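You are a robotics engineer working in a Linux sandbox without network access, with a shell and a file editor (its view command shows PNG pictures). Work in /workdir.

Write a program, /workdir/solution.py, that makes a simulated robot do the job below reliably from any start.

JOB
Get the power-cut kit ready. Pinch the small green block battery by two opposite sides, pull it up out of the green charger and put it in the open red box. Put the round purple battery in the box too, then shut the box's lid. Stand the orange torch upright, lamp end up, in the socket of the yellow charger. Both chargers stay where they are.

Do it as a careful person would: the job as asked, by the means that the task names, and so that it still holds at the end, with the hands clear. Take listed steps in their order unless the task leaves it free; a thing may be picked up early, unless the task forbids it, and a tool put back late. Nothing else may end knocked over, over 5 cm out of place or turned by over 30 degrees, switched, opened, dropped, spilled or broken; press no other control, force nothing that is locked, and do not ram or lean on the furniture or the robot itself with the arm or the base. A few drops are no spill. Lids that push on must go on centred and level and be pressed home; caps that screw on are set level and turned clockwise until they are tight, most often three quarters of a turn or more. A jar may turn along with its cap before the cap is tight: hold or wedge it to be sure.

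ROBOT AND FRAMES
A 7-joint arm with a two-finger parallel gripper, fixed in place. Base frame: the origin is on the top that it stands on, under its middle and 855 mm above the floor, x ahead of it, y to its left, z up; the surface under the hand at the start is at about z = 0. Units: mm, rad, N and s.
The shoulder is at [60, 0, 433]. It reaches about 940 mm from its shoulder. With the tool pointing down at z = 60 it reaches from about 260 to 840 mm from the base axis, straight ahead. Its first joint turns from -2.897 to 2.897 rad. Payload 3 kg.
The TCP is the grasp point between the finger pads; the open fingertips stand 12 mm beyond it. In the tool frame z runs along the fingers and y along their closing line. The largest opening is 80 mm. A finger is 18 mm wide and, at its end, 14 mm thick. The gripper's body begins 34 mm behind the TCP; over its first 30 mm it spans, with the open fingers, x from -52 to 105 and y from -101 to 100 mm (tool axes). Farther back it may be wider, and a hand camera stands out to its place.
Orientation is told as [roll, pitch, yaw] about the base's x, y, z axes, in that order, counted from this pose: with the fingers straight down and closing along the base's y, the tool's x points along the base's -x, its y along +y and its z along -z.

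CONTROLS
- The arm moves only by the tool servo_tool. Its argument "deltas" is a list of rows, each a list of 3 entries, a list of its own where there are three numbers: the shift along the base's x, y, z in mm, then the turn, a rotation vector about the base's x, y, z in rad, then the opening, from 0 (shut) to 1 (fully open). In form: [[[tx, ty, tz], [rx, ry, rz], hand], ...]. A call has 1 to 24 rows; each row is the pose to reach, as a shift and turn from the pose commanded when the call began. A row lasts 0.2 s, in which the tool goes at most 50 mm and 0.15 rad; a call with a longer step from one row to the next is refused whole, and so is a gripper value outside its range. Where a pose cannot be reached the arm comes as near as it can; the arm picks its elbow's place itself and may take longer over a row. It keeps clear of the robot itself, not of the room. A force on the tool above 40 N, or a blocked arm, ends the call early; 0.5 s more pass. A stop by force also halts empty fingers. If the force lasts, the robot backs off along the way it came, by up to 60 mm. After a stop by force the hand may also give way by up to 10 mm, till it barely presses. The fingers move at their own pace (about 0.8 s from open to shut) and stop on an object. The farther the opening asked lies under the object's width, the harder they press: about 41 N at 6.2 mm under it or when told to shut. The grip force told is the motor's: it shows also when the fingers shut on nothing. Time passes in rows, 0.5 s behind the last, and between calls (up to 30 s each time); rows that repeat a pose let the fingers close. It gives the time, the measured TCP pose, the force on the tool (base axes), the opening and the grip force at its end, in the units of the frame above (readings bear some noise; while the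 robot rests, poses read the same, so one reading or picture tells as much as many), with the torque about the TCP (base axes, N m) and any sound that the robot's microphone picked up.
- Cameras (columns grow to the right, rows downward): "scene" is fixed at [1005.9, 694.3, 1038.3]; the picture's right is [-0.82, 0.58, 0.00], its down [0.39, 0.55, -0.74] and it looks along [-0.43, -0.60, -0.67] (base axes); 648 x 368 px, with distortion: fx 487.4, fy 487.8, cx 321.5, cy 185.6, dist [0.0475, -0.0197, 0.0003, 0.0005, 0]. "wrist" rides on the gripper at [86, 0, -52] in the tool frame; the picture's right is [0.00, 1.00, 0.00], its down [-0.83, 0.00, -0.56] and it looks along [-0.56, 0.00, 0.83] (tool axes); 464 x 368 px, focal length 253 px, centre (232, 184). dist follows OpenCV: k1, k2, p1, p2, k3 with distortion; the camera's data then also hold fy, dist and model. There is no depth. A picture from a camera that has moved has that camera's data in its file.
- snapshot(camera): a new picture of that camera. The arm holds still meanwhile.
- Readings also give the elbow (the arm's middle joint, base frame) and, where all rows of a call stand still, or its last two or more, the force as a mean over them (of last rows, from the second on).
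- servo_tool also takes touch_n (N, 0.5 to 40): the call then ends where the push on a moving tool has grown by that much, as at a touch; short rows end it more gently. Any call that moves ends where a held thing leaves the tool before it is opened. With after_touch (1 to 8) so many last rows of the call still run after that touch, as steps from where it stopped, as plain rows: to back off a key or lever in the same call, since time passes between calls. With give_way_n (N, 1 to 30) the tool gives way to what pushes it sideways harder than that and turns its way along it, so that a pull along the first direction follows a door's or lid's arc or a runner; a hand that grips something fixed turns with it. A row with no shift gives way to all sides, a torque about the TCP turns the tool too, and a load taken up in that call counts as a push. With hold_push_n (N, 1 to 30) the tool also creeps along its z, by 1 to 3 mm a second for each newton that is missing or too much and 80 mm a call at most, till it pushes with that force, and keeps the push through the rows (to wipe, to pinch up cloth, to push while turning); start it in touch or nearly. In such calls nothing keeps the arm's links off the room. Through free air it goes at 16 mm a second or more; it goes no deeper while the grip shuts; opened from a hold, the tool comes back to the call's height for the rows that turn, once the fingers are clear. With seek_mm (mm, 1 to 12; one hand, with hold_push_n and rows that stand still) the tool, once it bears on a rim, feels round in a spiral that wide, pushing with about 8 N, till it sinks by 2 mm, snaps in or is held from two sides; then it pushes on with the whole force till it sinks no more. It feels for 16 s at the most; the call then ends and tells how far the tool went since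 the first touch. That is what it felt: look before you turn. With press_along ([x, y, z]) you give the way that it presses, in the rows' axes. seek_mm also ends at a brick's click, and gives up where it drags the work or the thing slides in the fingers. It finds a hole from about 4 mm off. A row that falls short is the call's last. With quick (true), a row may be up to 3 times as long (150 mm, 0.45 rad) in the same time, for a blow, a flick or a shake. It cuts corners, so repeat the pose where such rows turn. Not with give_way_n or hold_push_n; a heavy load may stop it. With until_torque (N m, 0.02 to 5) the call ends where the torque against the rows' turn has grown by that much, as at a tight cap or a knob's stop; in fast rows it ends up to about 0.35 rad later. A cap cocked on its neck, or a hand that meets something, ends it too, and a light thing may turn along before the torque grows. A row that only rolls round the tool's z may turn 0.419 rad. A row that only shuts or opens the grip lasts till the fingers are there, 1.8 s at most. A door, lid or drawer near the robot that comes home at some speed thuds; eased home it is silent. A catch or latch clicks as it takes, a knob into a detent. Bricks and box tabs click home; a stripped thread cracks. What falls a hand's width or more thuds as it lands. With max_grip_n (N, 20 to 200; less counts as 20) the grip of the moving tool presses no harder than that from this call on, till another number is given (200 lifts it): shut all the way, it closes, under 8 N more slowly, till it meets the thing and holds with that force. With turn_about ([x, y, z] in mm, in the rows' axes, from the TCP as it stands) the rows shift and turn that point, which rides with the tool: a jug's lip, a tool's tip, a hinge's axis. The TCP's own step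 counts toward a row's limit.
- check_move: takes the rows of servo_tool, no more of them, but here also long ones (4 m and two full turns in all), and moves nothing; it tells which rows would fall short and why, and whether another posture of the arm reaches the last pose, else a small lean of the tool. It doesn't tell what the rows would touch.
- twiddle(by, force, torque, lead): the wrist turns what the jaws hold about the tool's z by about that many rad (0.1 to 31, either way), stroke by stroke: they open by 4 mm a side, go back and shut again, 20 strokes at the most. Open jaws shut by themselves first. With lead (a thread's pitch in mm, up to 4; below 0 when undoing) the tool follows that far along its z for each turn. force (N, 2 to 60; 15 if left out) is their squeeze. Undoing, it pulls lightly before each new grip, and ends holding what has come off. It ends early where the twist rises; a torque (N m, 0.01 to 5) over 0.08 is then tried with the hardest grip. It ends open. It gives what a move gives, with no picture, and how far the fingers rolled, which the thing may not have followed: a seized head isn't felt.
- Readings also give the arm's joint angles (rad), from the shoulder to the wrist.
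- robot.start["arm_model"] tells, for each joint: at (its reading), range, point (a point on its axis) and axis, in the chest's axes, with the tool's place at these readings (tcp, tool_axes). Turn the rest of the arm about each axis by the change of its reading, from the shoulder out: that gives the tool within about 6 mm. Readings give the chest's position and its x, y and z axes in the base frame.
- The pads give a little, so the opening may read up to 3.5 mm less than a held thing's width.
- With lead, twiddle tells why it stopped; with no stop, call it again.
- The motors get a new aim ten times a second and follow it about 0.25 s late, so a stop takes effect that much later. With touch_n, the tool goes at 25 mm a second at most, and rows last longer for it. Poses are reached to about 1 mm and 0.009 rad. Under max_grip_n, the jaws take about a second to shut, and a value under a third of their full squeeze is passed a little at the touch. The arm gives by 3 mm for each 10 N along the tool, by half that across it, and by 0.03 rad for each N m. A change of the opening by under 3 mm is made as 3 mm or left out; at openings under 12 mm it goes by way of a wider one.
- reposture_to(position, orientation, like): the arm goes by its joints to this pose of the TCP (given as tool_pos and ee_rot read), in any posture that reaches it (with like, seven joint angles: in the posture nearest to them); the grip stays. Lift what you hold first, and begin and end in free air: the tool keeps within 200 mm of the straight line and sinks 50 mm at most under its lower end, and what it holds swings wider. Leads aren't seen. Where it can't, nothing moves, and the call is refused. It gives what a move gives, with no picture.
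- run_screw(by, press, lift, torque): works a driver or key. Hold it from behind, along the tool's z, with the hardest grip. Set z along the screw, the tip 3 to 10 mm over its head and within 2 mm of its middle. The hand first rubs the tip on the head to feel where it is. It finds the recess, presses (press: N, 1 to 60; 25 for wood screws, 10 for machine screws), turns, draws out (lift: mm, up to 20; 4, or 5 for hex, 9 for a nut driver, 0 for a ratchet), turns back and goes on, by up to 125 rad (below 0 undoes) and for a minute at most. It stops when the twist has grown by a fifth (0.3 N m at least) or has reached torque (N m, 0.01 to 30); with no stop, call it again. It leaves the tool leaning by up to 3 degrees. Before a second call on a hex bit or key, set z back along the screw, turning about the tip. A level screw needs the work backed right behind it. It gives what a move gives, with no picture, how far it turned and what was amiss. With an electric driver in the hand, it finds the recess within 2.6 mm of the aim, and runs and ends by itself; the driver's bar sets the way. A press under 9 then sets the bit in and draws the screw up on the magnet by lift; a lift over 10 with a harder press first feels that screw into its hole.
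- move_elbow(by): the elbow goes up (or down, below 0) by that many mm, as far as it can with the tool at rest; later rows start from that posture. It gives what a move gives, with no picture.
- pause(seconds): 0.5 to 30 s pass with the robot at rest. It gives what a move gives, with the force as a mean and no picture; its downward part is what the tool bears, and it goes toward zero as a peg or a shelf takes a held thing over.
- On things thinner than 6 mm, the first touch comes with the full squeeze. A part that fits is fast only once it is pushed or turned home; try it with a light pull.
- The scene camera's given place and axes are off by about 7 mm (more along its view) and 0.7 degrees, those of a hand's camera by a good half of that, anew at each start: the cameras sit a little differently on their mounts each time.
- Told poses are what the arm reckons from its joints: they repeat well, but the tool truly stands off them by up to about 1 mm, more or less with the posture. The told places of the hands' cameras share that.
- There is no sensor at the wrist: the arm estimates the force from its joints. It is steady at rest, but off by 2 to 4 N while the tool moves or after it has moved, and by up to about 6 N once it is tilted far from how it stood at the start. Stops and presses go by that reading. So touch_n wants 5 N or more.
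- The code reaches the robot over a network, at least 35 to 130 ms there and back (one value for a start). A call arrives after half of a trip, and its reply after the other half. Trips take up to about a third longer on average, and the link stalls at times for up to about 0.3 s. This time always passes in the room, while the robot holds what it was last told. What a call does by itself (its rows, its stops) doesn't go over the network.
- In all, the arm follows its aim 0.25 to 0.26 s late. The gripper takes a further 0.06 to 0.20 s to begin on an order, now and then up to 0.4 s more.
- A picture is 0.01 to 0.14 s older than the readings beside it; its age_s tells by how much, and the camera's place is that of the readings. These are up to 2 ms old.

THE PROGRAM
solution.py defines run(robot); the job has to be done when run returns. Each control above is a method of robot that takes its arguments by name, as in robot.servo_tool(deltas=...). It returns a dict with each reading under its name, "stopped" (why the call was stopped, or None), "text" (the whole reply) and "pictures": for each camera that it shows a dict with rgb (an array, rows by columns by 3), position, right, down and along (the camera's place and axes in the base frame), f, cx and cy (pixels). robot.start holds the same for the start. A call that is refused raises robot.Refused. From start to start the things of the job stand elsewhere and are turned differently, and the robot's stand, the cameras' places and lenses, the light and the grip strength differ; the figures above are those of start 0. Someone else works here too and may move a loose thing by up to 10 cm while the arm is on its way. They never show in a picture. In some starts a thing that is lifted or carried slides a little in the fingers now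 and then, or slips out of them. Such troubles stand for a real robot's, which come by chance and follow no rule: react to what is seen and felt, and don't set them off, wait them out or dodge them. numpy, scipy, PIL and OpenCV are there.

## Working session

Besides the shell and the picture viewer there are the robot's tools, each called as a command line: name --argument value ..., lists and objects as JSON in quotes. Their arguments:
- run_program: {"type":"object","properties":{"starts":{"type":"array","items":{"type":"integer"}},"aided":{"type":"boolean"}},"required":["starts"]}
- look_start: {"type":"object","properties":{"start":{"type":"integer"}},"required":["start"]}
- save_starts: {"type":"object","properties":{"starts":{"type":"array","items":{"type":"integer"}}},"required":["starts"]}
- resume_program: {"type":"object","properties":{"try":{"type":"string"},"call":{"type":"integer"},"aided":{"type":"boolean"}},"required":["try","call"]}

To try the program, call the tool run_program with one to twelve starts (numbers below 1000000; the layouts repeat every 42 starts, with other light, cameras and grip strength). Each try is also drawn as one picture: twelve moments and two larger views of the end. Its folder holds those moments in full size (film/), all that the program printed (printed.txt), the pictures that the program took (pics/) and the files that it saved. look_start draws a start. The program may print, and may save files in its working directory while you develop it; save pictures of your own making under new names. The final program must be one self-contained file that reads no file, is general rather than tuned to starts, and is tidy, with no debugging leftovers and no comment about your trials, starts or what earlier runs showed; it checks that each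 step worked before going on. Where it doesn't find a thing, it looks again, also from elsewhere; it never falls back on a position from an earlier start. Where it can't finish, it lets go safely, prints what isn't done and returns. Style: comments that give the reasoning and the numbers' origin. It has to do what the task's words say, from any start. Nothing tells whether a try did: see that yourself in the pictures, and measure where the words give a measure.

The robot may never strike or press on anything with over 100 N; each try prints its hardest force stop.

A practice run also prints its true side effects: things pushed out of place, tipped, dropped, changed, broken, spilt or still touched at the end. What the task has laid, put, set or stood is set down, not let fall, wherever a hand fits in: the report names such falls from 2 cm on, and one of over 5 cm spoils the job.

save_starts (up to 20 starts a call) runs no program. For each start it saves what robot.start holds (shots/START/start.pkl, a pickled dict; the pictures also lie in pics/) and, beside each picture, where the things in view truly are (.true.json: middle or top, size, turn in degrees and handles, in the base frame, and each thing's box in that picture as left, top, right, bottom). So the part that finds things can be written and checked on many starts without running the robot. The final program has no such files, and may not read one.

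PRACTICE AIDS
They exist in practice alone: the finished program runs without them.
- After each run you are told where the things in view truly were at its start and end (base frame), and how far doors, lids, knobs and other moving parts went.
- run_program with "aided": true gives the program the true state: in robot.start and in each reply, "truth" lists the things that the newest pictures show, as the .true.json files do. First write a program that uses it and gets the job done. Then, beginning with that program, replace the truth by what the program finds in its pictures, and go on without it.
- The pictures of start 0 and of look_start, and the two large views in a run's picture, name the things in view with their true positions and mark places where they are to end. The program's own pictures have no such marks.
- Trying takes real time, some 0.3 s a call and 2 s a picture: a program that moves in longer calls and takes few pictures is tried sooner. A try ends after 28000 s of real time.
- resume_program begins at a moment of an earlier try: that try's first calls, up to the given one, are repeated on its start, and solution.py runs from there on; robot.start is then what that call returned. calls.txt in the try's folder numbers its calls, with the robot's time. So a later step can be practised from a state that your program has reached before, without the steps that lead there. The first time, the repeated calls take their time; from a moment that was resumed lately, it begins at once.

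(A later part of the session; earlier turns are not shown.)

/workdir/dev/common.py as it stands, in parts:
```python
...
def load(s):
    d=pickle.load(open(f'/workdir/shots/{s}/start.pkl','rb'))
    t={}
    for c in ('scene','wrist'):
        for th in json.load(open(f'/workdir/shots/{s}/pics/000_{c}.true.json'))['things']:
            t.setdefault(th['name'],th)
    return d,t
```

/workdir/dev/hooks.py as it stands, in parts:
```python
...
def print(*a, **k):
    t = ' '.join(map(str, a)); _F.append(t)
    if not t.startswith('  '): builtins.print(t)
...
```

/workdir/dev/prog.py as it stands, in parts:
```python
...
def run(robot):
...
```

View /workdir/runs/024_start1017/film.png

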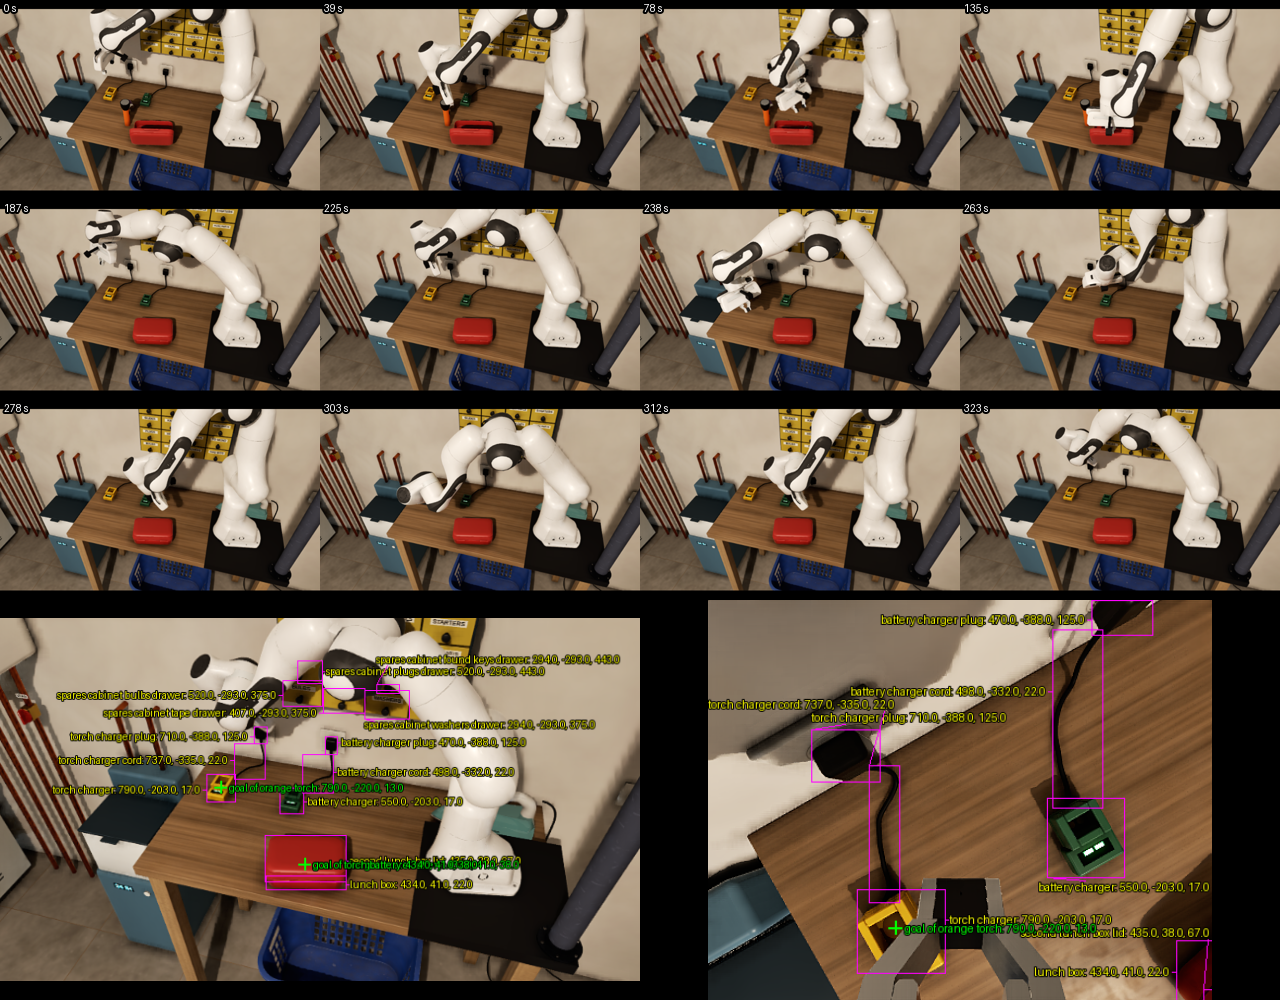

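View /workdir/runs/024_start1013/film.png

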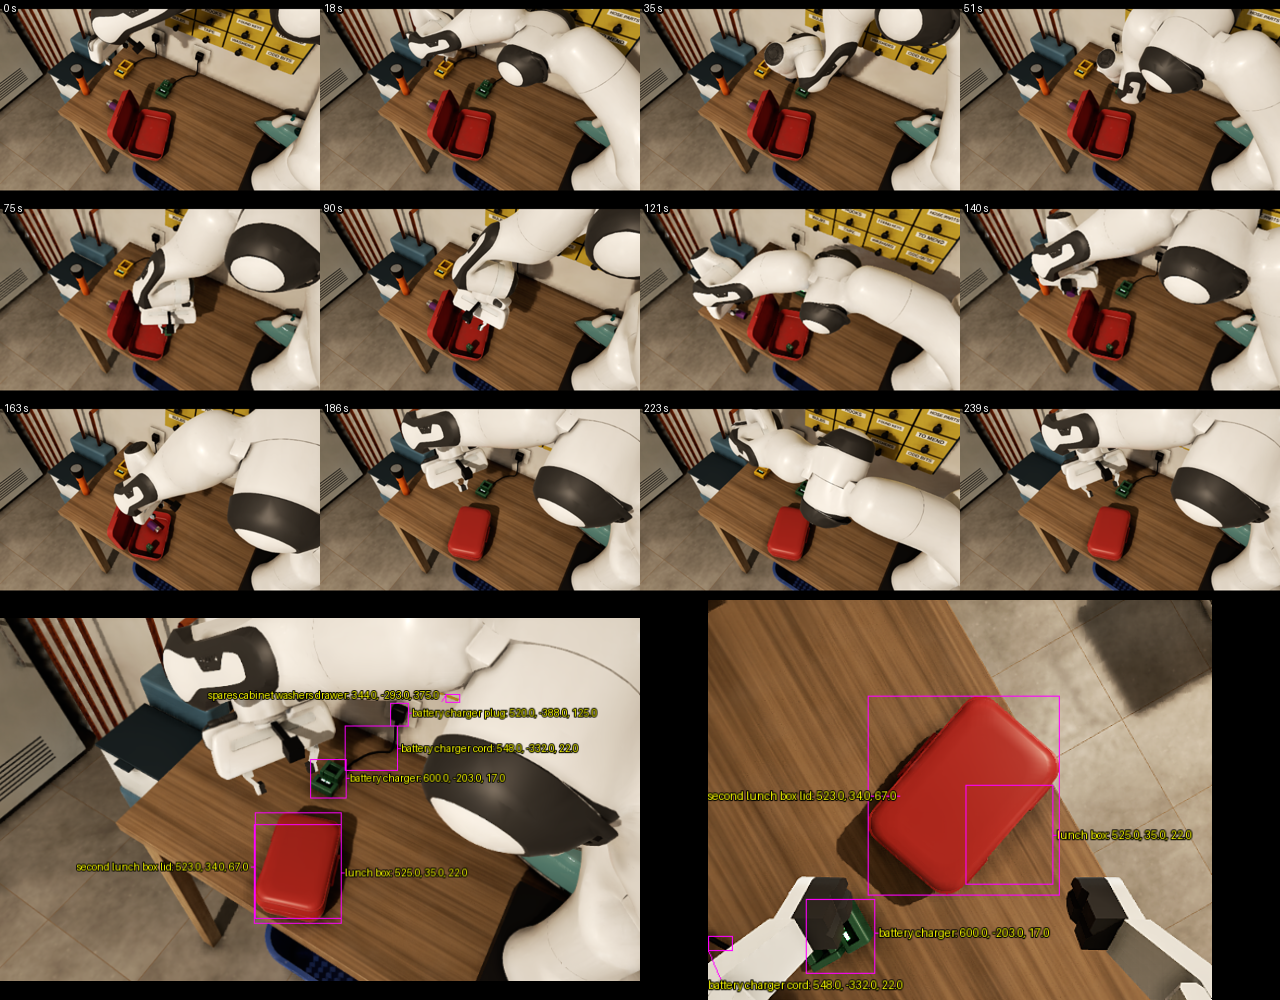

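```bash
cd /workdir; python - <<'EOF'
import cv2, glob, numpy as np
def row(run, ns):
    t=[]
    for n in ns:
        f=glob.glob(f'/workdir/runs/{run}/pics/{n:03d}_*.png')[0]
        im=cv2.imread(f); im=(255*(im/255.)**0.8).astype(np.uint8); cv2.putText(im,run[-4:]+' '+f.split('/')[-1][:3],(5,20),0,0.7,(0,255,255),2); t.append(im)
    return np.hstack(t)
fs=sorted(glob.glob('/workdir/runs/024_start1013/pics/*.png'))[-6:]
ns=[int(f.split('/')[-1][:3]) for f in fs]; print(ns)
cv2.imwrite('/tmp/a.png',np.vstack([row('024_start1017',[102,103,110,111]),row('024_start1017',[115,116,121,122]),row('024_start1013',ns[2:])]))
EOF
cat src/p4*.py | head -420
```

```text
[144, 145, 152, 153, 155, 156]


# ------------------------------------------------------------------------------------- world

CHARGERS = ("green", "yellow")


class World:
    """What is known of the things, the room and the cameras, from all pictures so far."""

    def __init__(self, robot):
        self.robot, self.things, self.room = robot, {}, None
        self.watched = ["box", "yellow", "green", "torch", "cell"]
        self.mounts = {"wrist": np.zeros(6), "scene": np.zeros(6)}
        # Until they are calibrated: twice or so what the mounts' stated errors make at the table.
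        self.doubts = {"wrist": 10.0, "scene": 28.0}
        self.sightings = []  # (view, charger's name, outline, lamps) in the hand's camera
        self.landmarks = []  # (name, pixel in the scene camera, place by the hand's, its doubt)
        self.former = {}     # a thing's old place, while only one picture shows it elsewhere
        self.surveyed = False

    def solids(self, **instead):
        """All obstacles. Things that are named are put elsewhere or, with None, left out."""
        things = [*{**self.things, **instead}.values(), self.room]
        things += [self.former.get(name) for name in self.things if name not in instead]
        return STAND + [solid for thing in things if thing for solid in thing.solids()]

    def in_box(self, place):
        box = self.things.get("box")
        return bool(box) and (np.abs(local([*place[:2], 0], box.x, box.y, box.yaw)[:2])
                              < [105, 69]).all()

    def on_table(self, points, slack):
        places = local(points, self.room.x, self.room.y, self.room.yaw)[..., :2]
        return (places > TABLE_LOW - slack).all() and (places < TABLE_HIGH + slack).all()

    def floor_at(self, name, place):
        """The level that a thing at this place rests on."""
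        socket = self.things.get({"torch": "yellow", "block": "green"}.get(name))
        if socket and np.linalg.norm(socket.place[:2] - place) < 20:
            return SOCKET_FLOOR
        return BOX_FLOOR if name != "box" and self.in_box(place) else 0.0

    def possible(self, name, thing):
        """Things lie within reach and on the table, and the chargers face the box's side of it."""
        if not 230 < np.hypot(thing.x - LINKS[0, 0], thing.y) < 1020:
            return False
        if thing.stance is BOX_DOWN and name in self.things:  # shut, it looks alike both ways round
            if np.cos(thing.yaw - self.things[name].yaw) < 0:
                return False
        if name in CHARGERS and "box" in self.things:
            _, before, _ = local(self.things["box"].place, thing.x, thing.y, thing.yaw)
            if before < 0:
                return False
        return not self.surveyed or self.on_table(thing.place, 40)

    def set_slot(self, loaded):
        """Green on green, the block is seen as a part of its charger as long as it is in it."""
        green = self.things["green"]
        place = green.x, green.y, green.yaw
        self.things["green"] = Thing(GREEN_LOADED if loaded else GREEN_EMPTY, *place,
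                                     doubt=green.doubt)
        self.watched = [name for name in self.watched if name not in ("green", "block")]
        self.watched.append("green" if loaded else "block")
        if loaded:
            self.things["block"] = Thing(BLOCK_UP, *place, SOCKET_FLOOR, min(green.doubt, 5))

    def take(self, camera, reply=None):
        reply = reply or self.robot.snapshot(camera=camera)
        return View(reply["pictures"][camera], self.mounts[camera], self.doubts[camera])

    def search(self, view, name, known):
        without = self.things["green"].parts() if name == "block" else ()
        thing = find(view, STANCES[name], known, lambda thing: self.possible(name, thing),
                     lambda place: self.floor_at(name, place), without)
        return thing or (self.peek(view, name, known) if name in ("block", "cell") else None)

    def peek(self, view, name, known):
        """In the box's shade a battery may be black but for its top. Then it is enough that its
        colour shows to the hand's camera through the box's opening."""
        box, stance = self.things.get("box"), STANCES[name][0]
        if view.mount is self.mounts["scene"] or not box:
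            return None
        if box.stance is BOX_DOWN or box.doubt > 12:
            return None
        mouth = box.at(slab(97, -61, 61, 20, (43, 0)))
        patch = view.masks[stance.shape.colour] & view.paint([mouth])
        spot = view.on_level(np.argwhere(patch).mean(0)[::-1], 35) if patch.sum() > 25 else None
        if spot is None:
            return None
        if known and known.doubt < LOST and np.linalg.norm((spot - known.place)[:2]) < 25:
            return known
        return Thing(stance, *spot[:2], box.yaw, BOX_FLOOR, 12)

    def take_in(self, scene, wrist, held):
        """Takes in a picture of each camera. Returns the things as the hand's camera shows them."""
        far, near = self.update(scene, held), self.update(wrist, held)
        if not self.surveyed:
            self.calibrate_wrist(wrist, near)
        self.calibrate_scene(scene, far, near)
        if not self.surveyed:
            self.place_room()
        elif "green" in self.watched:
            self.set_slot(True)
        return near

    def sighted(self, name):
        """How many clear views the hand's camera has had of a charger."""
        return sum(sighting[1] == name for sighting in self.sightings)

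    def update(self, view, held):
        """Moves the things to where a picture shows them, unless their places are known better."""
        seen = {}
        for name in self.watched:
            if name == held:
                continue
            known = self.things.get(name)
            thing = self.search(view, name, known)
            if thing is None:
                if known and self.surveyed and view.belies(known):
                    self.things[name] = known.lost()
                continue
            seen[name] = thing
            if view.mount is self.mounts["scene"] and not self.surveyed and self.sighted(name):
                continue  # the room goes by the chargers, and the scene camera may yet be far off
            shift = np.linalg.norm(thing.place - known.place) if known else 0.0
            moved = known and (thing.stance is not known.stance
                               or shift > thing.doubt + known.doubt)
            self.former.pop(name, None)
            if moved and known.doubt < LOST and not view.belies(known):
                self.former[name] = known
            if moved and shift > 25:  # more than a camera's error would account for
                self.sightings = [old for old in self.sightings if old[1] != name]
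            if not known or moved or thing.doubt < known.doubt + 1:
                self.things[name] = thing
        return seen

    def place_room(self):
        """The room goes with the chargers; the line between the two gives the better yaw."""
        green, yellow = (self.things.get(name) for name in CHARGERS)
        if green and yellow and abs(np.linalg.norm(yellow.place - green.place)
                                    - CHARGER_SPACING) < 20 + green.doubt + yellow.doubt:
            yaw = np.arctan2(yellow.y - green.y, yellow.x - green.x)
            doubt = min(0.7 * green.doubt + 0.3 * yellow.doubt, 35)
            self.room = Thing(ROOM, green.x, green.y, yaw, doubt=doubt)
        elif green or yellow:
            best = min(filter(None, (green, yellow)), key=lambda charger: charger.doubt)
            corner = best.at([0 if best is green else -CHARGER_SPACING, 0, 0])
            self.room = Thing(ROOM, *corner[:2], best.yaw, doubt=min(best.doubt, 35) + 20)

    def calibrate_wrist(self, view, seen):
        """Fits the hand's camera's mount and the chargers' places to all clear sightings of them.
        Seen from several sides, only the true mount makes the sightings agree."""
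        count = len(self.sightings)
        for name in CHARGERS:
            if name in seen and seen[name].doubt < view.doubt + 3:
                silhouette = view.silhouette(seen[name])
                blob = max(view.blobs(name), key=lambda blob: overlap(blob, silhouette)[1])
                self.sightings.append((view, name, view.outline(blob, 50),
                                       view.lamps(name, seen[name])))
        if len(self.sightings) == count:
            return
        names = sorted({name for _, name, _, _ in self.sightings})

        def chargers(values):
            return {name: Thing(self.things[name].stance, *place)
                    for name, place in zip(names, values[6:].reshape(-1, 3))}

        def misfit(values):
            self.mounts["wrist"][:], things, off = values[:6], chargers(values), []
            for view, name, edge, lamps in self.sightings:
                off.append(0.5 * view.distance(edge, things[name].parts()))
                if lamps is not None:
                    off.append(2 * (view.project(things[name].at(LAMPS[name])) - lamps).ravel())
            return np.concatenate(off)

        places = [(thing.x, thing.y, thing.yaw) for thing in map(self.things.get, names)]
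        spread = [1.5, 1.5, 2.5] + [0.008] * 3 + [20, 20, 0.3] * len(names)
        values = settle(misfit, np.append(np.zeros(6), places), spread, (12, 6, 3, 1.5, 1, 0.6))
        self.mounts["wrist"][:] = values[:6]
        # The more the camera's bearings differ, the less of the mount's error is left.
        bearings = np.array([view.told_axes[:, 0] for view, _, _, _ in self.sightings])
        self.doubts["wrist"] = float(np.clip(10 - 12 * np.linalg.norm(bearings.std(0)), 1.5, 10))
        for name, thing in chargers(values).items():
            thing.doubt = (self.doubts["wrist"] if self.sighted(name) > 1 else 10) + 0.5
            self.things[name] = thing

    def calibrate_scene(self, view, far, near):
        """Fits the scene camera's mount to the places that the hand's camera has found. A loose
        thing counts only if both show it at once. What is found during the survey counts less."""
        pixels = {name: view.project(thing.at(20 * UP)) for name, thing in far.items()}
        for name, thing in far.items():
            known = self.things[name]
            if ((name in near or self.sighted(name)) and known.doubt < 15 and known is not thing
                    and known.stance is thing.stance and thing.doubt < view.doubt + 6):
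                doubt = max(known.doubt, 3 if self.surveyed else 12)
                self.landmarks.append((name, pixels[name], known.at(20 * UP), doubt))
        if not self.landmarks:
            return
        names, marks, points, doubts = map(np.array, zip(*self.landmarks))

        def misfit(values):  # a pixel is about 3 mm at the table
            view.mount[:] = values
            return ((view.project(points) - marks) * 3 / doubts[:, None]).ravel()

        view.mount[:] = settle(misfit, np.zeros(6), [7, 7, 12] + [0.012] * 3)
        if doubts.min() < 6:
            self.doubts["scene"] = max(8.0, 22.0 - 5 * len(set(names[doubts < 6])))
        for name, thing in far.items():
            if self.things[name] is thing:
                x, y, _ = view.on_level(pixels[name], thing.floor + 20)
                self.things[name] = Thing(thing.stance, x, y, thing.yaw, thing.floor, thing.doubt)
```

View /tmp/a.png

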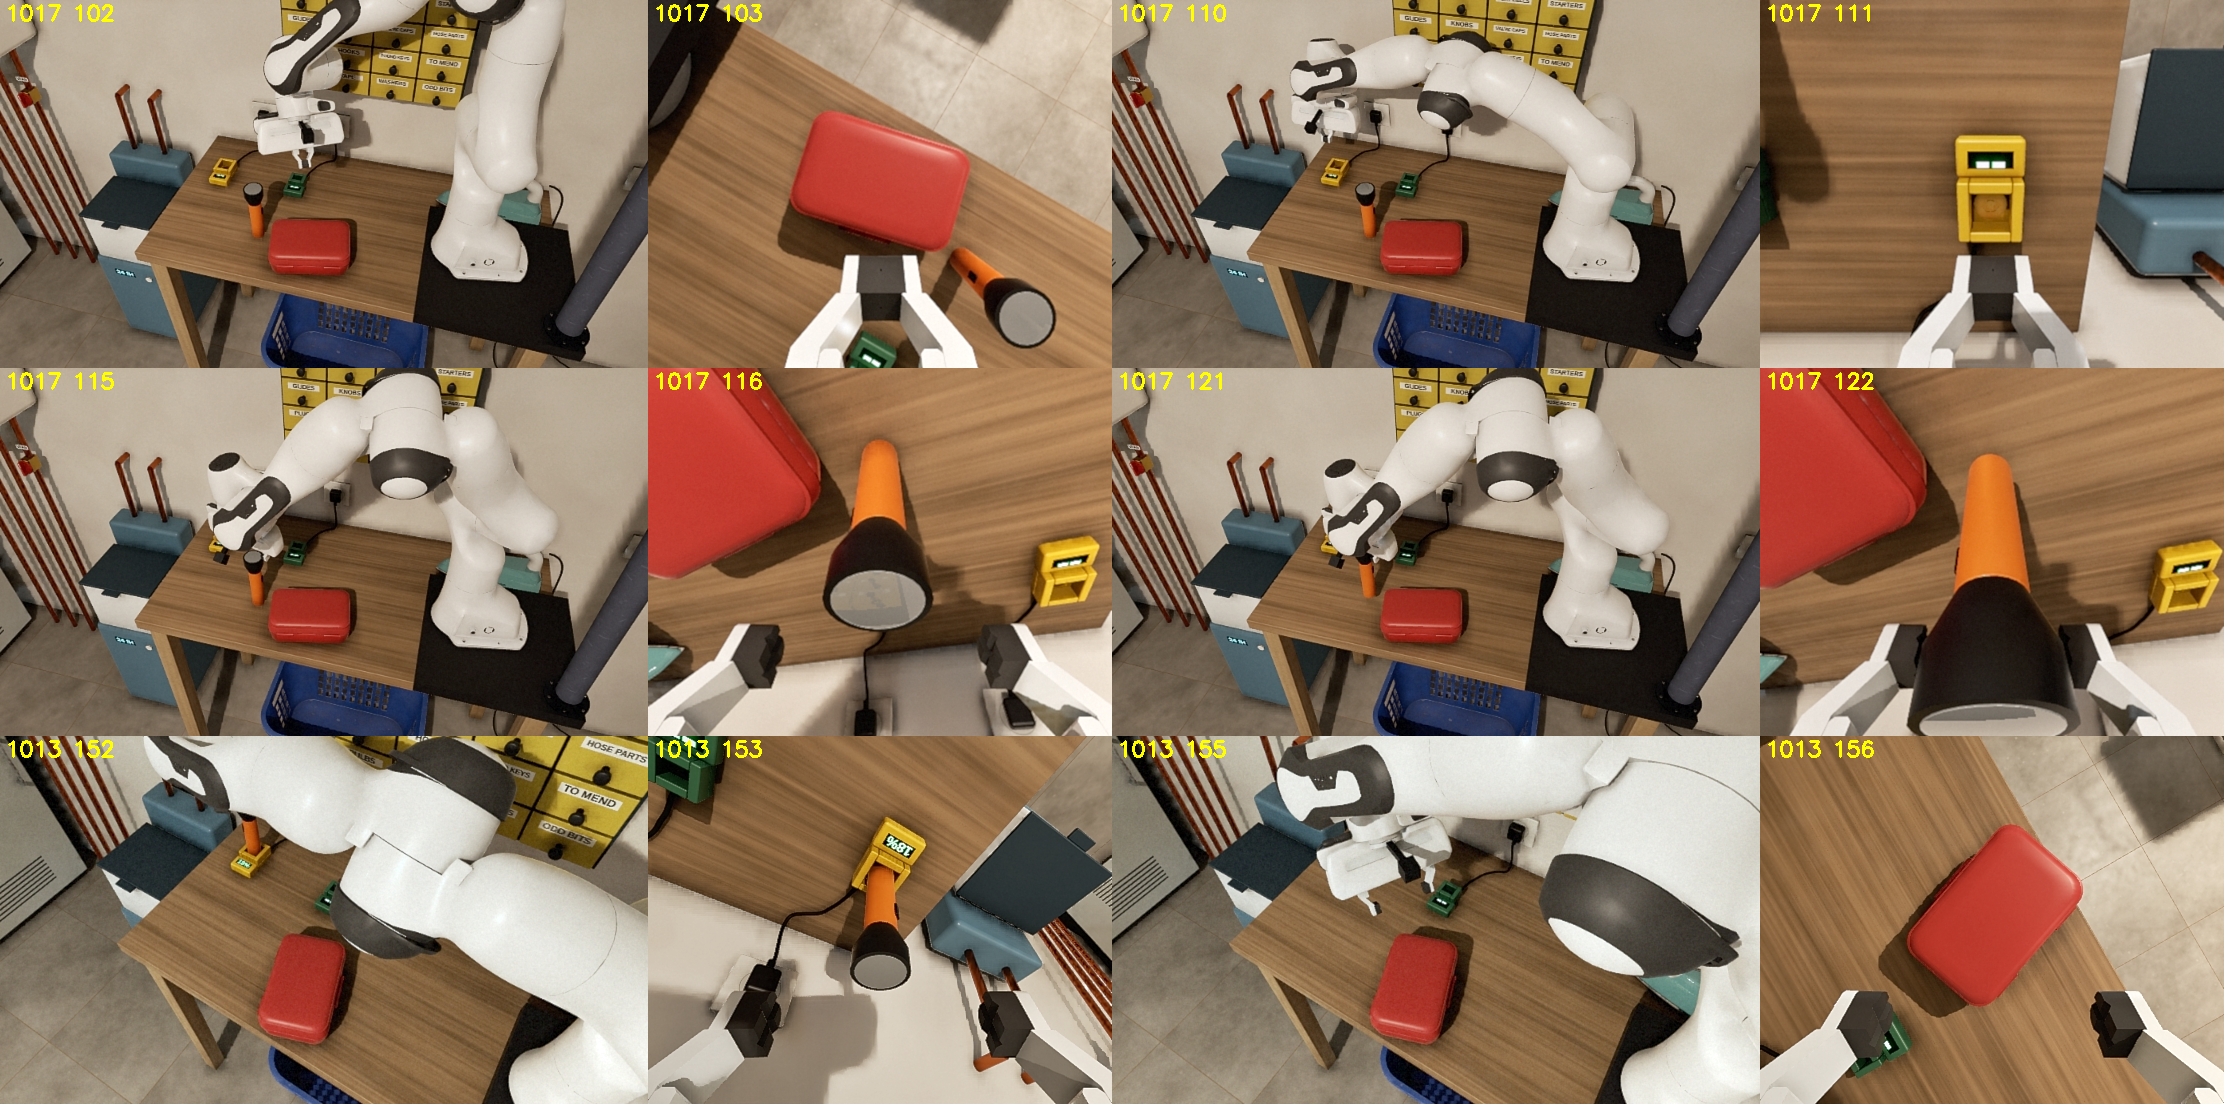

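```bash
cd /workdir; python - <<'EOF'
import cv2, glob, numpy as np, json
def row(run, ns):
    t=[]
    for n in ns:
        f=glob.glob(f'/workdir/runs/{run}/pics/{n:03d}_*.png')[0]
        im=cv2.imread(f); im=(255*(im/255.)**0.8).astype(np.uint8); cv2.putText(im,run[-4:]+' '+f.split('/')[-1][:3],(5,20),0,0.7,(0,255,255),2); t.append(im)
    return np.hstack(t)
cv2.imwrite('/tmp/a.png',np.vstack([row('024_start1017',[124,125,127,128])]))
for n in (116,122,125,128):
    j=json.load(open(f'/workdir/runs/024_start1017/pics/{n:03d}_wrist.json')); print(n,{k:j[k] for k in j if k in('position','along','down')})
EOF
cat src/p5*.py
```

```text
116 {'position': [625.1, 96.2, 241.7], 'down': [-0.1882, -0.7095, 0.6792], 'along': [-0.1791, -0.6551, -0.734]}
122 {'position': [622.8, 90.2, 224.6], 'down': [-0.1921, -0.7074, 0.6802], 'along': [-0.1727, -0.6579, -0.7331]}
125 {'position': [740.3, -44.8, 224.3], 'down': [-0.189, -0.6902, 0.6986], 'along': [-0.1758, -0.6761, -0.7155]}
128 {'position': [826.2, -112.5, 343.8], 'down': [-0.469, -0.8155, 0.3391], 'along': [-0.1701, -0.2932, -0.9408]}


# --------------------------------------------------------------------------------------- job

BOX_SHIFT = 40.0   # how far the box may be drawn aside; 50 would count as out of place
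RETREAT = 68 * UP  # takes the fingertips from the box's floor past its rim and the standing block


def grip_way(thing, grip, yaw, roll, pitch, along, twist):
    """The poses before a thing, at it, and with it lifted; a torch that is taken by the head as it
    lies is then swung upright about its foot and brought down. The fingers go deep, but their tips
    (12 past the TCP, 18 wide) stay 3 over what it rests in, and the palm (34 behind the TCP) stays
    5 off its top."""
    ground = SOCKET_RIM if thing.floor == SOCKET_FLOOR else thing.floor
    top, cos, sin = thing.floor + grip.top, np.cos(pitch), abs(np.sin(pitch))
    jut = (grip.reach - along * np.sign(pitch)) * sin
    tips = 12 * cos + 9 * sin + (grip.opening / 2 + 14) * abs(np.sin(roll))
    z = max(top - grip.depth, ground + tips + 3, top - (29 - jut) / cos)
    at = pose_at([*thing.at(along * heading(yaw))[:2], z], roll, pitch, thing.yaw + yaw)
    standoff = (top - z) * cos + jut + 28
    lift = (50 if thing.floor else 34) * UP  # clear of the box or charger, or just of the table
    way = [shifted(at, -standoff * tool_axes(at)[:, 2]), at, shifted(at, lift)]
    if grip is not RIGHTING:
        return way
    # The twist comes midway, where the hand is about upright and the torch sweeps little room.
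    for raised, twisted in ((2, 0), (3, 1), (4, 2), (5, 3), (6, 3)):
        change = np.array([0, -TORCH_TILT * raised / 6, twist * twisted / 3])
        swing = turn(2, thing.yaw + change[2]) @ turn(1, change[1]) @ turn(2, -thing.yaw)
        way.append(np.append(thing.origin + swing @ (at[:3] - thing.origin) + lift,
                             at[3:] + change))
    return way + [shifted(way[-1], -lift)]


def lid_way(box, along, yaw, pitch):
    """Poses in which the shut fingers' tips come in behind the lid, `along` from its middle, and
    follow its arc, 118 from the hinge. Along any other line the lid would drag the light box."""
    # Fingers that lean over the lid have to keep farther back, and higher for the palm's sake.
    lean = abs(pitch * np.sin(yaw))
    extent = 9 * abs(np.sin(yaw)) + 14 * abs(np.cos(yaw)) + 25 * lean
    spot = [along, -118 - 25 * lean, LID_TOP]
    tips = np.array([box.at(HINGE + turn(0, -angle) @ spot + [0, extent, 0])
                     for angle in np.radians([111, 100, 88, 76, 64, 52, 40, 28, 16])])
    first = pose_at(tips[0], 0, pitch, box.yaw + yaw)
    fingers = tool_axes(first)[:, 2]
    return [shifted(first, -60 * fingers)] + [shifted(first, tip - tips[0] - 12 * fingers)
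                                              for tip in tips]


def drag_way(box, side, yaw):
    """Poses in which the fingers, 50 open, dip into the box 12 short of the wall that lies toward
    `side` (a unit vector in the box's frame), and draw the box along by that wall."""
    # Where their middle is as they touch it, with their edges or with the back of one.
    wall = np.abs(side) @ [101, 65, 0] - (9 if yaw in ALONG else 25 + 17)
    yaw += box.yaw + np.arctan2(side[1], side[0])
    return [pose_at(box.at(out * side + z * UP), 0, 0, yaw)
            for out, z in ((wall - 12, 75), (wall - 12, 34), (wall + BOX_SHIFT, 34))]


class Job:
    def __init__(self, robot):
        self.robot, self.arm, self.world = robot, Arm(robot), World(robot)
        self.box_drawn, self.regrips, self.daring = np.zeros(3), 0, 0.0
        self.fallen = {}  # the heights that things have slipped from and not been set down since
        self.observe(robot.start)

    # Looking and getting about

    def observe(self, reply=None):
        """Looks with both cameras, also at the load. Returns what the hand's camera shows."""
        world, arm, load = self.world, self.arm, self.arm.load
        scene, wrist = world.take("scene", reply), world.take("wrist", reply)
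        scene.hide(arm.outline(whole=True))
        wrist.hide(arm.outline(whole=False))
        if load:
            load.measure(wrist, arm.pose)
            for view in (scene, wrist):
                view.hide(load.thing(arm.pose).parts() + load.thing(arm.pose).covers())
        return world.take_in(scene, wrist, load and load.name)

    def planner(self, ways, costs, opening=None, **allowed):
        opening = self.arm.width if opening is None else opening
        return Planner(self.arm, self.world.solids(), ways, costs, opening,
                       daring=self.daring, **allowed)

    def travel(self, *planners):
        """Goes to where the planners' best way begins. Returns the planner's and the way's index.
        Empty fingers are first set to the planner's opening."""
        arm = self.arm
        if not arm.load and abs(arm.joints[4]) > PI / 2 and arm.joints[5] < 0.1:
            self.unwind()
        plans = [(plan, k) for k, plan in enumerate(map(Planner.plan, planners)) if plan]
        if not plans:
            raise NoWay(planners)
        (_, chosen, route), k = min(plans, key=lambda entry: entry[0][0])
        if not arm.load and abs(planners[k].opening - arm.width) > 2:
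            arm.set_fingers(planners[k].opening)
        for step in route:
            if len(step) == 7:
                arm.reposture(step, arm.pose)
            else:
                arm.go(step)
        return k, chosen

    def unwind(self):
        """Near the base the wrist may come to bend backward, and no straight move of the tool leads
        out of that. So the arm goes by its joints to its usual posture, a little higher up."""
        arm = self.arm
        offsets = list(itertools.product((0, 60, 120), (-60, 0, 60), (60, 120, 200)))
        poses = np.array([pose_at(arm.pose[:3] + offset, 0, 0, yaw)
                          for yaw in ALL_ROUND[::2] for offset in offsets])
        bearings = np.arctan2(poses[:, 1], poses[:, 0] - LINKS[0, 0])
        usual = np.tile([0, 0.2, 0, 2.3, 0, 0.6, 0], (len(poses), 1))
        usual[:, 0], usual[:, 6] = bearings, bearings - poses[:, 5]
        postures, reached = reach(usual, poses, 10)
        lines = np.linspace(arm.joints, postures, 30, axis=1)
        # The robot itself bounds how far the tool may stray from the straight line on the way.
        straight = np.linspace(arm.pose[:3], poses[:, :3], 30, axis=1)
        strays = link_frames(lines)[0][..., 7, :] - straight
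        kept = reached & ((np.linalg.norm(strays, axis=-1) < 120) & (strays[..., 2] > -40)).all(1)
        costs = (self.planner(poses, []).strain(lines, kept, False)
                 + np.abs(postures - arm.joints).sum(1) / 10)
        if np.isfinite(costs.min()):
            arm.reposture(postures[costs.argmin()], poses[costs.argmin()])

    def look_at(self, point, distance, yaws=ALL_ROUND[::2], name=None, slant=0.0):
        """Looks at a point from about that far, at that slant from above as far as the room
        allows. Returns what the hand's camera shows there."""
        blocking = [solid for solid in self.world.solids(**{name: None} if name else {})
                    if solid.name != "table"]
        ways, costs = [], []
        for yaw, pitch, far, aside in itertools.product(yaws, (-0.1, 0.25, CAMERA_TILT, 0.9),
                                                        (1, 1.25), (0, -0.3, 0.3)):
            axes = tool_axes(np.array([0, 0, 0, 0, pitch, yaw]))
            sight = axes @ [-np.sin(CAMERA_TILT), aside, np.cos(CAMERA_TILT)]
            sight *= far * distance / np.linalg.norm(sight)
            ways.append([pose_at(point - sight - axes @ CAMERA, 0, pitch, yaw)])
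            ray = point - np.outer(np.linspace(0.2, 1, 17), sight)
            hidden = any(gaps(solid, ray, 10).min() < 0 for solid in blocking)
            costs.append(3 * hidden + far + 3 * abs(np.cos(slant) + sight[2] / (far * distance)))
        try:
            self.travel(self.planner(ways, costs))
        except NoWay:
            return {}
        return self.observe()

    def locate(self, name, afresh=False):
        """Looks at a thing where it is thought to be, again from another side, and failing that
        all over the table."""
        world, arm = self.world, self.arm
        sought = "green" if name == "block" and "green" in world.watched else name
        spots = [(0, 100), (220, 100), (220, 280), (0, 280), (-200, 200), (-180, 0), (100, -90)]
        for number, spot in enumerate([None, None] + spots):
            if spot:
                self.look_at(world.room.at([*spot, 0]), 330)
            thing = world.things.get(sought)
            if thing and not (spot and thing.doubt == LOST):
                distance = {"box": 330, "torch": 270}.get(name, 230) + 0.7 * thing.doubt
                yaws = arm.pose[5] + ALL_ROUND[4:21:2] if number or afresh else ALL_ROUND[::2]
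                # From straight above, what stands on end shows nothing but its end.
                slant = 0.6 * (number % 2 if thing.stance.turns else 1)
                middle = np.vstack(thing.parts() + thing.covers()).mean(0)
                if sought in self.look_at(middle, distance, yaws, sought, slant):
                    return world.things[name]
                if number:
                    world.things[sought] = thing.lost()
        if sought == "block":  # nowhere else, so it has stayed in its charger or dropped back in
            world.set_slot(True)
            return self.locate(name)
        raise Setback(f"the {name} is nowhere to be seen", attempts=7)

    def survey(self):
        """Finds the room, and calibrates both cameras on the chargers."""
        world, arm = self.world, self.arm
        # Without a charger the room is unknown, but the air above the box is free.
        for yaw in (0, 0.7, -0.7, 1.4, -1.4):
            if world.room:
                break
            box = world.things.get("box")
            spot = box.place if box else 420 * heading(np.arctan2(arm.pose[1], arm.pose[0]))
            arm.go(pose_at([*spot[:2], 340], 0, 0.2 * bool(yaw), yaw))
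            self.observe()
        if not world.room:
            raise Setback("neither charger is to be seen")
        for side, name in ((0, "green"), (-PI / 2, "green"), (-PI / 2, "yellow"), (0, "yellow"),
                           (PI / 2, "yellow"), (PI / 2, "green")):
            self.look_at(world.room.at([CHARGER_SPACING * (name == "yellow"), 15, 20]), 240,
                         world.room.yaw + side + np.array([0, -0.3, 0.3]), name)
        for name in CHARGERS:
            if not world.sighted(name):
                self.locate(name)
        world.surveyed = True
        world.set_slot(True)

    def take_stock(self, needed, doubt=14):
        """Before each attempt at a step: frees the hand unless it holds what the step needs, and
        looks at whatever has been lost sight of or is in more than that doubt."""
        world, arm = self.world, self.arm
        if arm.dropped:
            load, arm.dropped = arm.dropped, None
            foot = load.foot(arm.pose)
            self.fallen[load.name] = load.thing(arm.pose).origin[2]
            world.things[load.name] = Thing(load.stance, *foot[:2], 0).lost()
            if load.name == "block" and world.floor_at("block", foot[:2]) == SOCKET_FLOOR:
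                world.set_slot(True)
            self.observe()

        def missing():
            return [name for name in world.watched if not (arm.load and arm.load.name == name)
                    and (name not in world.things or world.things[name].doubt > doubt)]

        if arm.load and (arm.load.name != needed or any(
                world.things[name].doubt == LOST for name in missing())):
            self.set_aside()
        for name in world.watched:
            if not arm.load and name in missing():
                self.locate(name)

    # Taking and putting

    def pick(self, name):
        """Pinches a thing and lifts it."""
        world, arm = self.world, self.arm
        planned = world.things[name]
        touching = ["green" if planned.floor == SOCKET_FLOOR else "table"]
        planners = [self.planner([grip_way(planned, grip, *option) for option in grip.options],
                                 grip.costs, grip.opening - self.daring, target=name,
                                 touching=touching) for grip in planned.stance.grips]
        k, chosen = self.travel(*planners)
        # A last look from close by, since the thing may have been moved meanwhile.
        self.observe()
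        thing, grip, opening = world.things[name], planned.stance.grips[k], planners[k].opening
        vague = thing.doubt > world.doubts["wrist"] + 6.5
        if vague:
            self.locate(name)
        if (vague or thing.stance is not planned.stance
                or np.linalg.norm(thing.place - planned.place) > 8
                or abs(wrap(thing.yaw - planned.yaw)) > 0.15):
            raise Setback(f"the {name} lies elsewhere than planned")
        way = np.array(grip_way(thing, grip, *grip.options[chosen]))
        way[:, 5] += arm.pose[5] - way[0, 5] + wrap(way[0, 5] - arm.pose[5])
        above, at, lifted, *righting = way
        arm.go(above)
        if arm.feel(at, 9) and arm.pose[2] > at[2] + 4:
            arm.go(above)
            self.locate(name)
            raise Setback(f"the fingers met something on the way down to the {name}")
        arm.set_fingers(0)
        if "green" in world.watched and name == "block":
            world.set_slot(False)
        # The pads give, so the opening may read up to 3.5 mm less than the width.
        if not -5 < arm.width - grip.width < 3:
            arm.set_fingers(opening)
            arm.go(above)
            world.things[name] = thing.lost()
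            raise Setback(f"the fingers did not close on the {name}")
        del world.things[name]
        arm.load, rise, at = Load(name, thing, arm.pose, grip), lifted[2] - at[2], arm.pose
        if righting:
            arm.load.stance, arm.load.up = TORCH_UP, arm.load.axes[:, 2]
        for pose in [shifted(at, rise * UP)] + righting[:-1]:
            arm.go(pose, 10)
        self.observe()
        if thing.stance is TORCH_DOWN:
            self.set_aside()
            raise Setback("the torch lay on its side and has to be taken anew")
        # What has slid hangs by its very top and swings easily, so it is put back and taken anew.
        if arm.load.sunk > 10 and self.regrips < 10:
            self.regrips += 1
            self.lower(at, rise)
            arm.set_fingers(opening)
            world.things[name] = thing
< truncated lines 276-302 >
...`slack` above that pose. An early touch is felt for again, as it may be noise."""
        arm = self.arm
        arm.go(np.concatenate([rest[:2], arm.pose[2:3], rest[3:]]))
        while True:
            before = arm.pose[2]
            if not arm.feel(shifted(rest, -10 * UP)) or arm.pose[2] < rest[2] + 2:
                return True
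            if before - arm.pose[2] < 2:
                return arm.pose[2] < rest[2] + slack

    def release(self, floor):
        """Opens the fingers round the resting load and draws them straight up."""
        arm, load = self.arm, self.arm.load
        self.world.things[load.name] = load.left_at(arm.pose, floor)
        self.fallen.pop(load.name, None)
        arm.set_fingers(load.letting_go)
        arm.go(shifted(arm.pose, RETREAT), 14)

    def set_aside(self, no_way=None):
        """Sets the load down on a roomy spot nearby, well within the table's edges. If it has been
        in the way, the spot is one where it no longer is; a lying torch is laid so that the arm can
        right it. That takes long to work out, so fewer spots are tried for it."""
        world, arm, load = self.world, self.arm, self.arm.load
        sparse = 2 if load.stance is TORCH_DOWN else 1
        grid = world.room.at([(x, y, 0) for x in range(-150, 281, 43 * sparse)
                              for y in range(-20, 301, 40 * sparse)])
        spots = np.vstack([load.foot(arm.pose) * [1, 1, 0], grid])
        room = np.min([gaps(solid, spots + 20 * UP, 0) for solid in world.solids()
                       if solid.name != "table"], 0)
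        costs = (np.linalg.norm(spots - spots[0], axis=1) / 150
                 + 4 * np.maximum(1 - room / 130, 0)
                 + np.maximum(np.linalg.norm(spots, axis=1) - 700, 0) / 40)
        best = [k for k, spot in enumerate(spots)
                if room[k] > 35 and world.on_table(spot, -60) and not world.in_box(spot)]
        if no_way:
            for k in best:
                aside = Thing(load.stance, *spots[k, :2], 0, doubt=6)
                costs[k] += min(no_way.strain_among(world.solids(torch=aside)), 20)
        # The spot right below stays among those tried: a cramped arm may get to no other.
        best = sorted(best, key=lambda k: (k > 0, costs[k]))[:1 + 12 // sparse]
        spots, costs, yaws = spots[best], costs[best, None], arm.pose[5] + ALL_ROUND[::2]
        if load.stance is TORCH_DOWN:
            costs = costs + [self.cost_of_righting(spot, yaws) for spot in spots]
        rest = self.hold_over(spots, costs, 18, yaws)
        if not self.lower(rest, 24):
            arm.go(shifted(arm.pose, 30 * UP))
            raise Setback(f"the {load.name} met something above the table")
        self.release(0.0)
        self.observe()

    def cost_of_righting(self, spot, yaws):
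        """What it would take to right the torch after laying it on a spot, for each of the hand's
        yaws all round. Since it may roll a little when let go, the yaws next to each count too."""
        arm, load = self.arm, self.arm.load
        laid = [load.left_at(load.resting_pose(spot, yaw), 0.0) for yaw in yaws]
        ways = [grip_way(torch, RIGHTING, *option) for torch in laid for option in RIGHTING.options]
        planner = self.planner(ways, np.tile(RIGHTING.costs, len(yaws)), RIGHTING.opening,
                               target="torch", touching=["table"])
        costs = planner.rate(arm.pose, arm.joints, planner.ways, planner.costs)[1]
        costs = np.minimum(costs.reshape(len(yaws), -1).min(1), 20)
        return costs + (np.roll(costs, 1) + np.roll(costs, -1)) / 4

    def drag_planner(self, side):
        ways = [drag_way(self.world.things["box"], side, yaw) for yaw in ALONG + ACROSS]
        return self.planner(ways, [0, 0, 2, 2], 50, touching=("box",))

    def draw_box(self, side):
        """Draws the box along the table toward one of its sides."""
        world, arm, box = self.world, self.arm, self.world.things["box"]
        planner = self.drag_planner(side)
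        way = planner.ways[self.travel(planner)[1]]
        self.check_box(box)
        if not arm.feel(way[1], 9):
            self.box_drawn += turn(2, box.yaw) @ side * BOX_SHIFT
            arm.feel(way[2], 14)
            arm.go(shifted(arm.pose, turn(2, box.yaw) @ side * -8), 8)
        arm.go(shifted(arm.pose, (way[0][2] - arm.pose[2]) * UP), 14)
        world.things["box"] = Thing(box.stance, *box.at(BOX_SHIFT * side)[:2], box.yaw, doubt=15)
        self.locate("box")

    def make_room(self, no_way):
        """Takes the torch out of the way or, failing that, draws the box a little aside. A load
        is put down first, and so gets a new grip as well."""
        world, arm, box = self.world, self.arm, self.world.things["box"]
        target = no_way.planners[0].target
        torch_blocks = (target != "torch" and "torch" in world.things
                        and np.isfinite(no_way.strain_among(world.solids(torch=None))))
        if arm.load:
            torch_blocks = torch_blocks and np.isinf(no_way.strain_among(world.solids()))
            self.set_aside()
        if torch_blocks:
            self.pick("torch")
            return self.set_aside(no_way)
        inside = target and world.in_box(no_way.planners[0].ways[0, 1])
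        if target and box.stance is not BOX_DOWN and not inside:
            sides = [heading(k * PI / 2) for k in range(4)]
            costs = [self.cost_of_drawing(box, side, no_way) for side in sides]
            for k in np.argsort(costs):
                if np.isfinite(costs[k]) and self.drag_planner(sides[k]).plan():
                    return self.draw_box(sides[k])
        self.daring = min(self.daring + 4, 12)
        self.locate(target if target in STANCES else "box", afresh=True)

    def cost_of_drawing(self, box, side, no_way):
        """The strain that is left with the box drawn to a side, if it may go there."""
        world, drawn = self.world, Thing(box.stance, *box.at(BOX_SHIFT * side)[:2], box.yaw)
        body, lid = drawn.parts()
        if (np.linalg.norm(self.box_drawn + drawn.place - box.place) > BOX_SHIFT + 1
                or not world.on_table(body, 20) or any(
                    gaps(solid, np.vstack([body, lid]), 0).min() < 0
                    for solid in world.solids(box=None) if solid.name not in ("table", "block"))):
            return np.inf
        if no_way.planners[0].target == "lid":
            return (self.lid_planner(drawn).plan() or [np.inf])[0]
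        return min(no_way.strain_among(world.solids(box=drawn)),
                   no_way.strain_among(world.solids(box=drawn, torch=None)) + 5)

    def lid_planner(self, box):
        """The hand tips the lid straight from above or, too near the base for that, leaning over
        the box or out to one side."""
        options = list(itertools.product((0, -36, 36, -72, 72), ALL_ROUND[::2], [0.0]))
        options += [(along, yaw, -lean * np.sin(yaw))
                    for along in (0, -36, 36) for yaw in ACROSS for lean in (0.2, 0.4)]
        options += [(72 * np.cos(yaw), yaw, pitch)
                    for yaw in ALONG for pitch in (0.3, 0.6, 0.9, 1.2)]
        ways = [lid_way(box, *option) for option in options]
        costs = [abs(along) / 72 + abs(pitch) for along, _, pitch in options]
        return Planner(self.arm, self.world.solids(box=box), ways, costs, 0, target="lid")

    def check_box(self, planned):
        box = self.world.things["box"]
        if (box.doubt > 14 or np.linalg.norm(box.place - planned.place)
                + 100 * abs(wrap(box.yaw - planned.yaw)) > 12):
            raise Setback("the box stands elsewhere than planned")

    def needs_setting_down(self, name):
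        """What has fallen into its place from a height is set down anew, if the hand gets at it."""
        fall = self.fallen.get(name, 0) - self.world.things[name].origin[2]
        return fall > 44 and self.daring < 12

    # The steps

    def stow(self, name):
        """Puts a battery into the box."""
        world, arm = self.world, self.arm
        if not arm.load:
            if world.in_box(world.things[name].place) and not self.needs_setting_down(name):
                return
            self.pick(name)
        box = world.things["box"]
        if box.stance is BOX_DOWN:
            self.locate("box")
            raise Setback("the box is not open")
        spots = np.array([(x, y, BOX_FLOOR) for x in range(-66, 67, 33) for y in (-36, -12, 15)])
        # The block goes toward an end, to leave the hand room for the round battery.
        costs = -np.abs(spots[:, 0]) / 40 * (name == "block")
        rest = self.hold_over(box.at(spots), costs, 47, box.yaw + ALL_ROUND[::2])  # 8 over the rim
        self.check_box(box)
        # Unseen, the battery may hang up to 25 mm lower in the fingers; the rim is 38 higher.
        if not self.lower(rest, 28):
            arm.go(shifted(rest, RETREAT))
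            world.things["box"] = box.lost()
            raise Setback(f"the {name} met something above the box's floor")
        self.release(BOX_FLOOR)
        if not world.in_box(self.locate(name).place):
            raise Setback(f"the {name} is not in the box")

    def shut_lid(self):
        """Tips the lid over, and presses it home."""
        world, arm = self.world, self.arm
        world.watched = ["box", "yellow", "torch"]
        box = self.locate("box")
        if box.stance is not BOX_DOWN:
            planner = self.lid_planner(box)
            way = planner.ways[self.travel(planner)[1]]
            self.observe()
            self.check_box(box)
            if arm.feel(way[1], 9):
                arm.go(way[0])
                raise Setback("the fingers met something behind the lid")
            arm.send(np.concatenate([np.linspace(a, b, 4)[1:] for a, b in zip(way[1:], way[2:])]))
            arm.go(shifted(arm.pose, 50 * UP))
            world.things["box"] = Thing(BOX_DOWN, box.x, box.y, box.yaw, doubt=10)
            box = self.locate("box")
            if box.stance is not BOX_DOWN:
                raise Setback("the lid has not come down")
        for name in ("block", "cell"):
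            world.things.pop(name, None)
        # It rests on its catch, 5 mm high at the place where it is pressed, until it clicks home.
        shut = box.at(HINGE + [0, -120, LID_TOP + 12])
        ways = [[pose_at(shut + z * UP, 0, 0, yaw) for z in (30, 0)] for yaw in ALL_ROUND[::2]]
        above, home = ways[self.travel(self.planner(ways, np.zeros(len(ways)), 0, target="lid"))[1]]
        for force in (8, 16, 28, 38):
            touched = arm.go(shifted(home, -(3 + 0.3 * force) * UP), 2, touch_n=force)
            done = "click" in str(arm.reply.get("heard")) or (
                touched and abs(arm.pose[2] - home[2]) < 2)
            if done or not touched:
                break
        arm.go(above)
        if not done:
            raise Setback("the lid has not clicked shut")

    def charge_torch(self):
        """Stands the torch in the yellow charger's socket."""
        world, arm = self.world, self.arm
        if not arm.load:
            if self.torch_is_home() and not self.needs_setting_down("torch"):
                return
            self.locate("yellow")
            self.pick("torch")
        if arm.load.taken_lying:
            self.set_aside()
            raise Setback("the torch has to be taken anew")
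        charger = world.things["yellow"]
        rest = self.hold_over([charger.at(SOCKET_FLOOR * UP)], [0], 32, ALL_ROUND,
                              ("table", "yellow"))
        now = world.things["yellow"]
        if now.doubt > 14 or np.linalg.norm(now.place - charger.place) > 8:
            raise Setback("the yellow charger stands elsewhere than planned")
        rest = shifted(rest, now.place - charger.place)
        # The socket leaves 2.5 mm to each side, and the foot's bevel guides it in from 2 more.
        for aside in [np.zeros(3)] + [4 * heading(angle) for angle in ALL_ROUND[::4]]:
            if self.lower(shifted(rest, aside), 12):
                break
            arm.go(shifted(arm.pose, 10 * UP), 6)
        else:
            self.set_aside()
            raise Setback("the torch does not go into the socket")
        self.release(SOCKET_FLOOR)
        if not self.torch_is_home():
            raise Setback("the torch does not stand in the socket")

    def torch_is_home(self):
        """Whether it stands in the socket; where it seems to, a look has to confirm it."""
        def seated(torch):
            return torch.stance is TORCH_UP and torch.floor == SOCKET_FLOOR

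        return seated(self.world.things["torch"]) and seated(self.locate("torch"))

    def withdraw(self):
        """Takes the hand well clear, with a last look at the box."""
        if self.locate("box").stance is not BOX_DOWN:
            raise Setback("the lid is not down")

    # Going through them

    def see_through(self, aim, step, needs=None):
        """Attempts a step until it has worked, and tells whether it has."""
        no_way, attempts, self.daring = None, 24, 0.0
        while attempts > 0:
            try:
                if self.world.surveyed:
                    self.take_stock(needs)
                if no_way:
                    blocked, no_way = no_way, None
                    self.make_room(blocked)
                    self.take_stock(needs)
                step()
                return True
            except Setback as setback:
                print(f"{aim}: {setback}")
                attempts -= setback.attempts
                no_way = setback if isinstance(setback, NoWay) else None
        return False

    def let_go(self):
        """Sets a load down, on a free spot or else right below, and lifts the hand clear."""
        arm = self.arm
        for put_down in (self.set_aside, self.set_down_here):
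            try:
                if arm.load:
                    put_down()
            except Setback as setback:
                print(f"letting go: {setback}")

    def set_down_here(self):
        arm = self.arm
        self.lower(shifted(arm.pose, -arm.load.foot(arm.pose)[2] * UP), 0)
        self.release(0.0)


def run(robot):
    job = Job(robot)
    steps = [("finding the chargers", job.survey),
             # To 5 mm, since a vague place makes for a large obstacle on a crowded table.
             ("finding the other things", lambda: job.take_stock(None, 5)),
             ("the block battery in the box", lambda: job.stow("block"), "block"),
             ("the round battery in the box", lambda: job.stow("cell"), "cell"),
             ("the lid shut", job.shut_lid),
             ("the torch in its charger", job.charge_torch, "torch"),
             ("the hand clear", job.withdraw)]
    for number, step in enumerate(steps):
        if not job.see_through(*step):
            job.let_go()
            print("Not done:", ", ".join(aim for aim, *_ in steps[number:]))
            return
    print("Done.")
```

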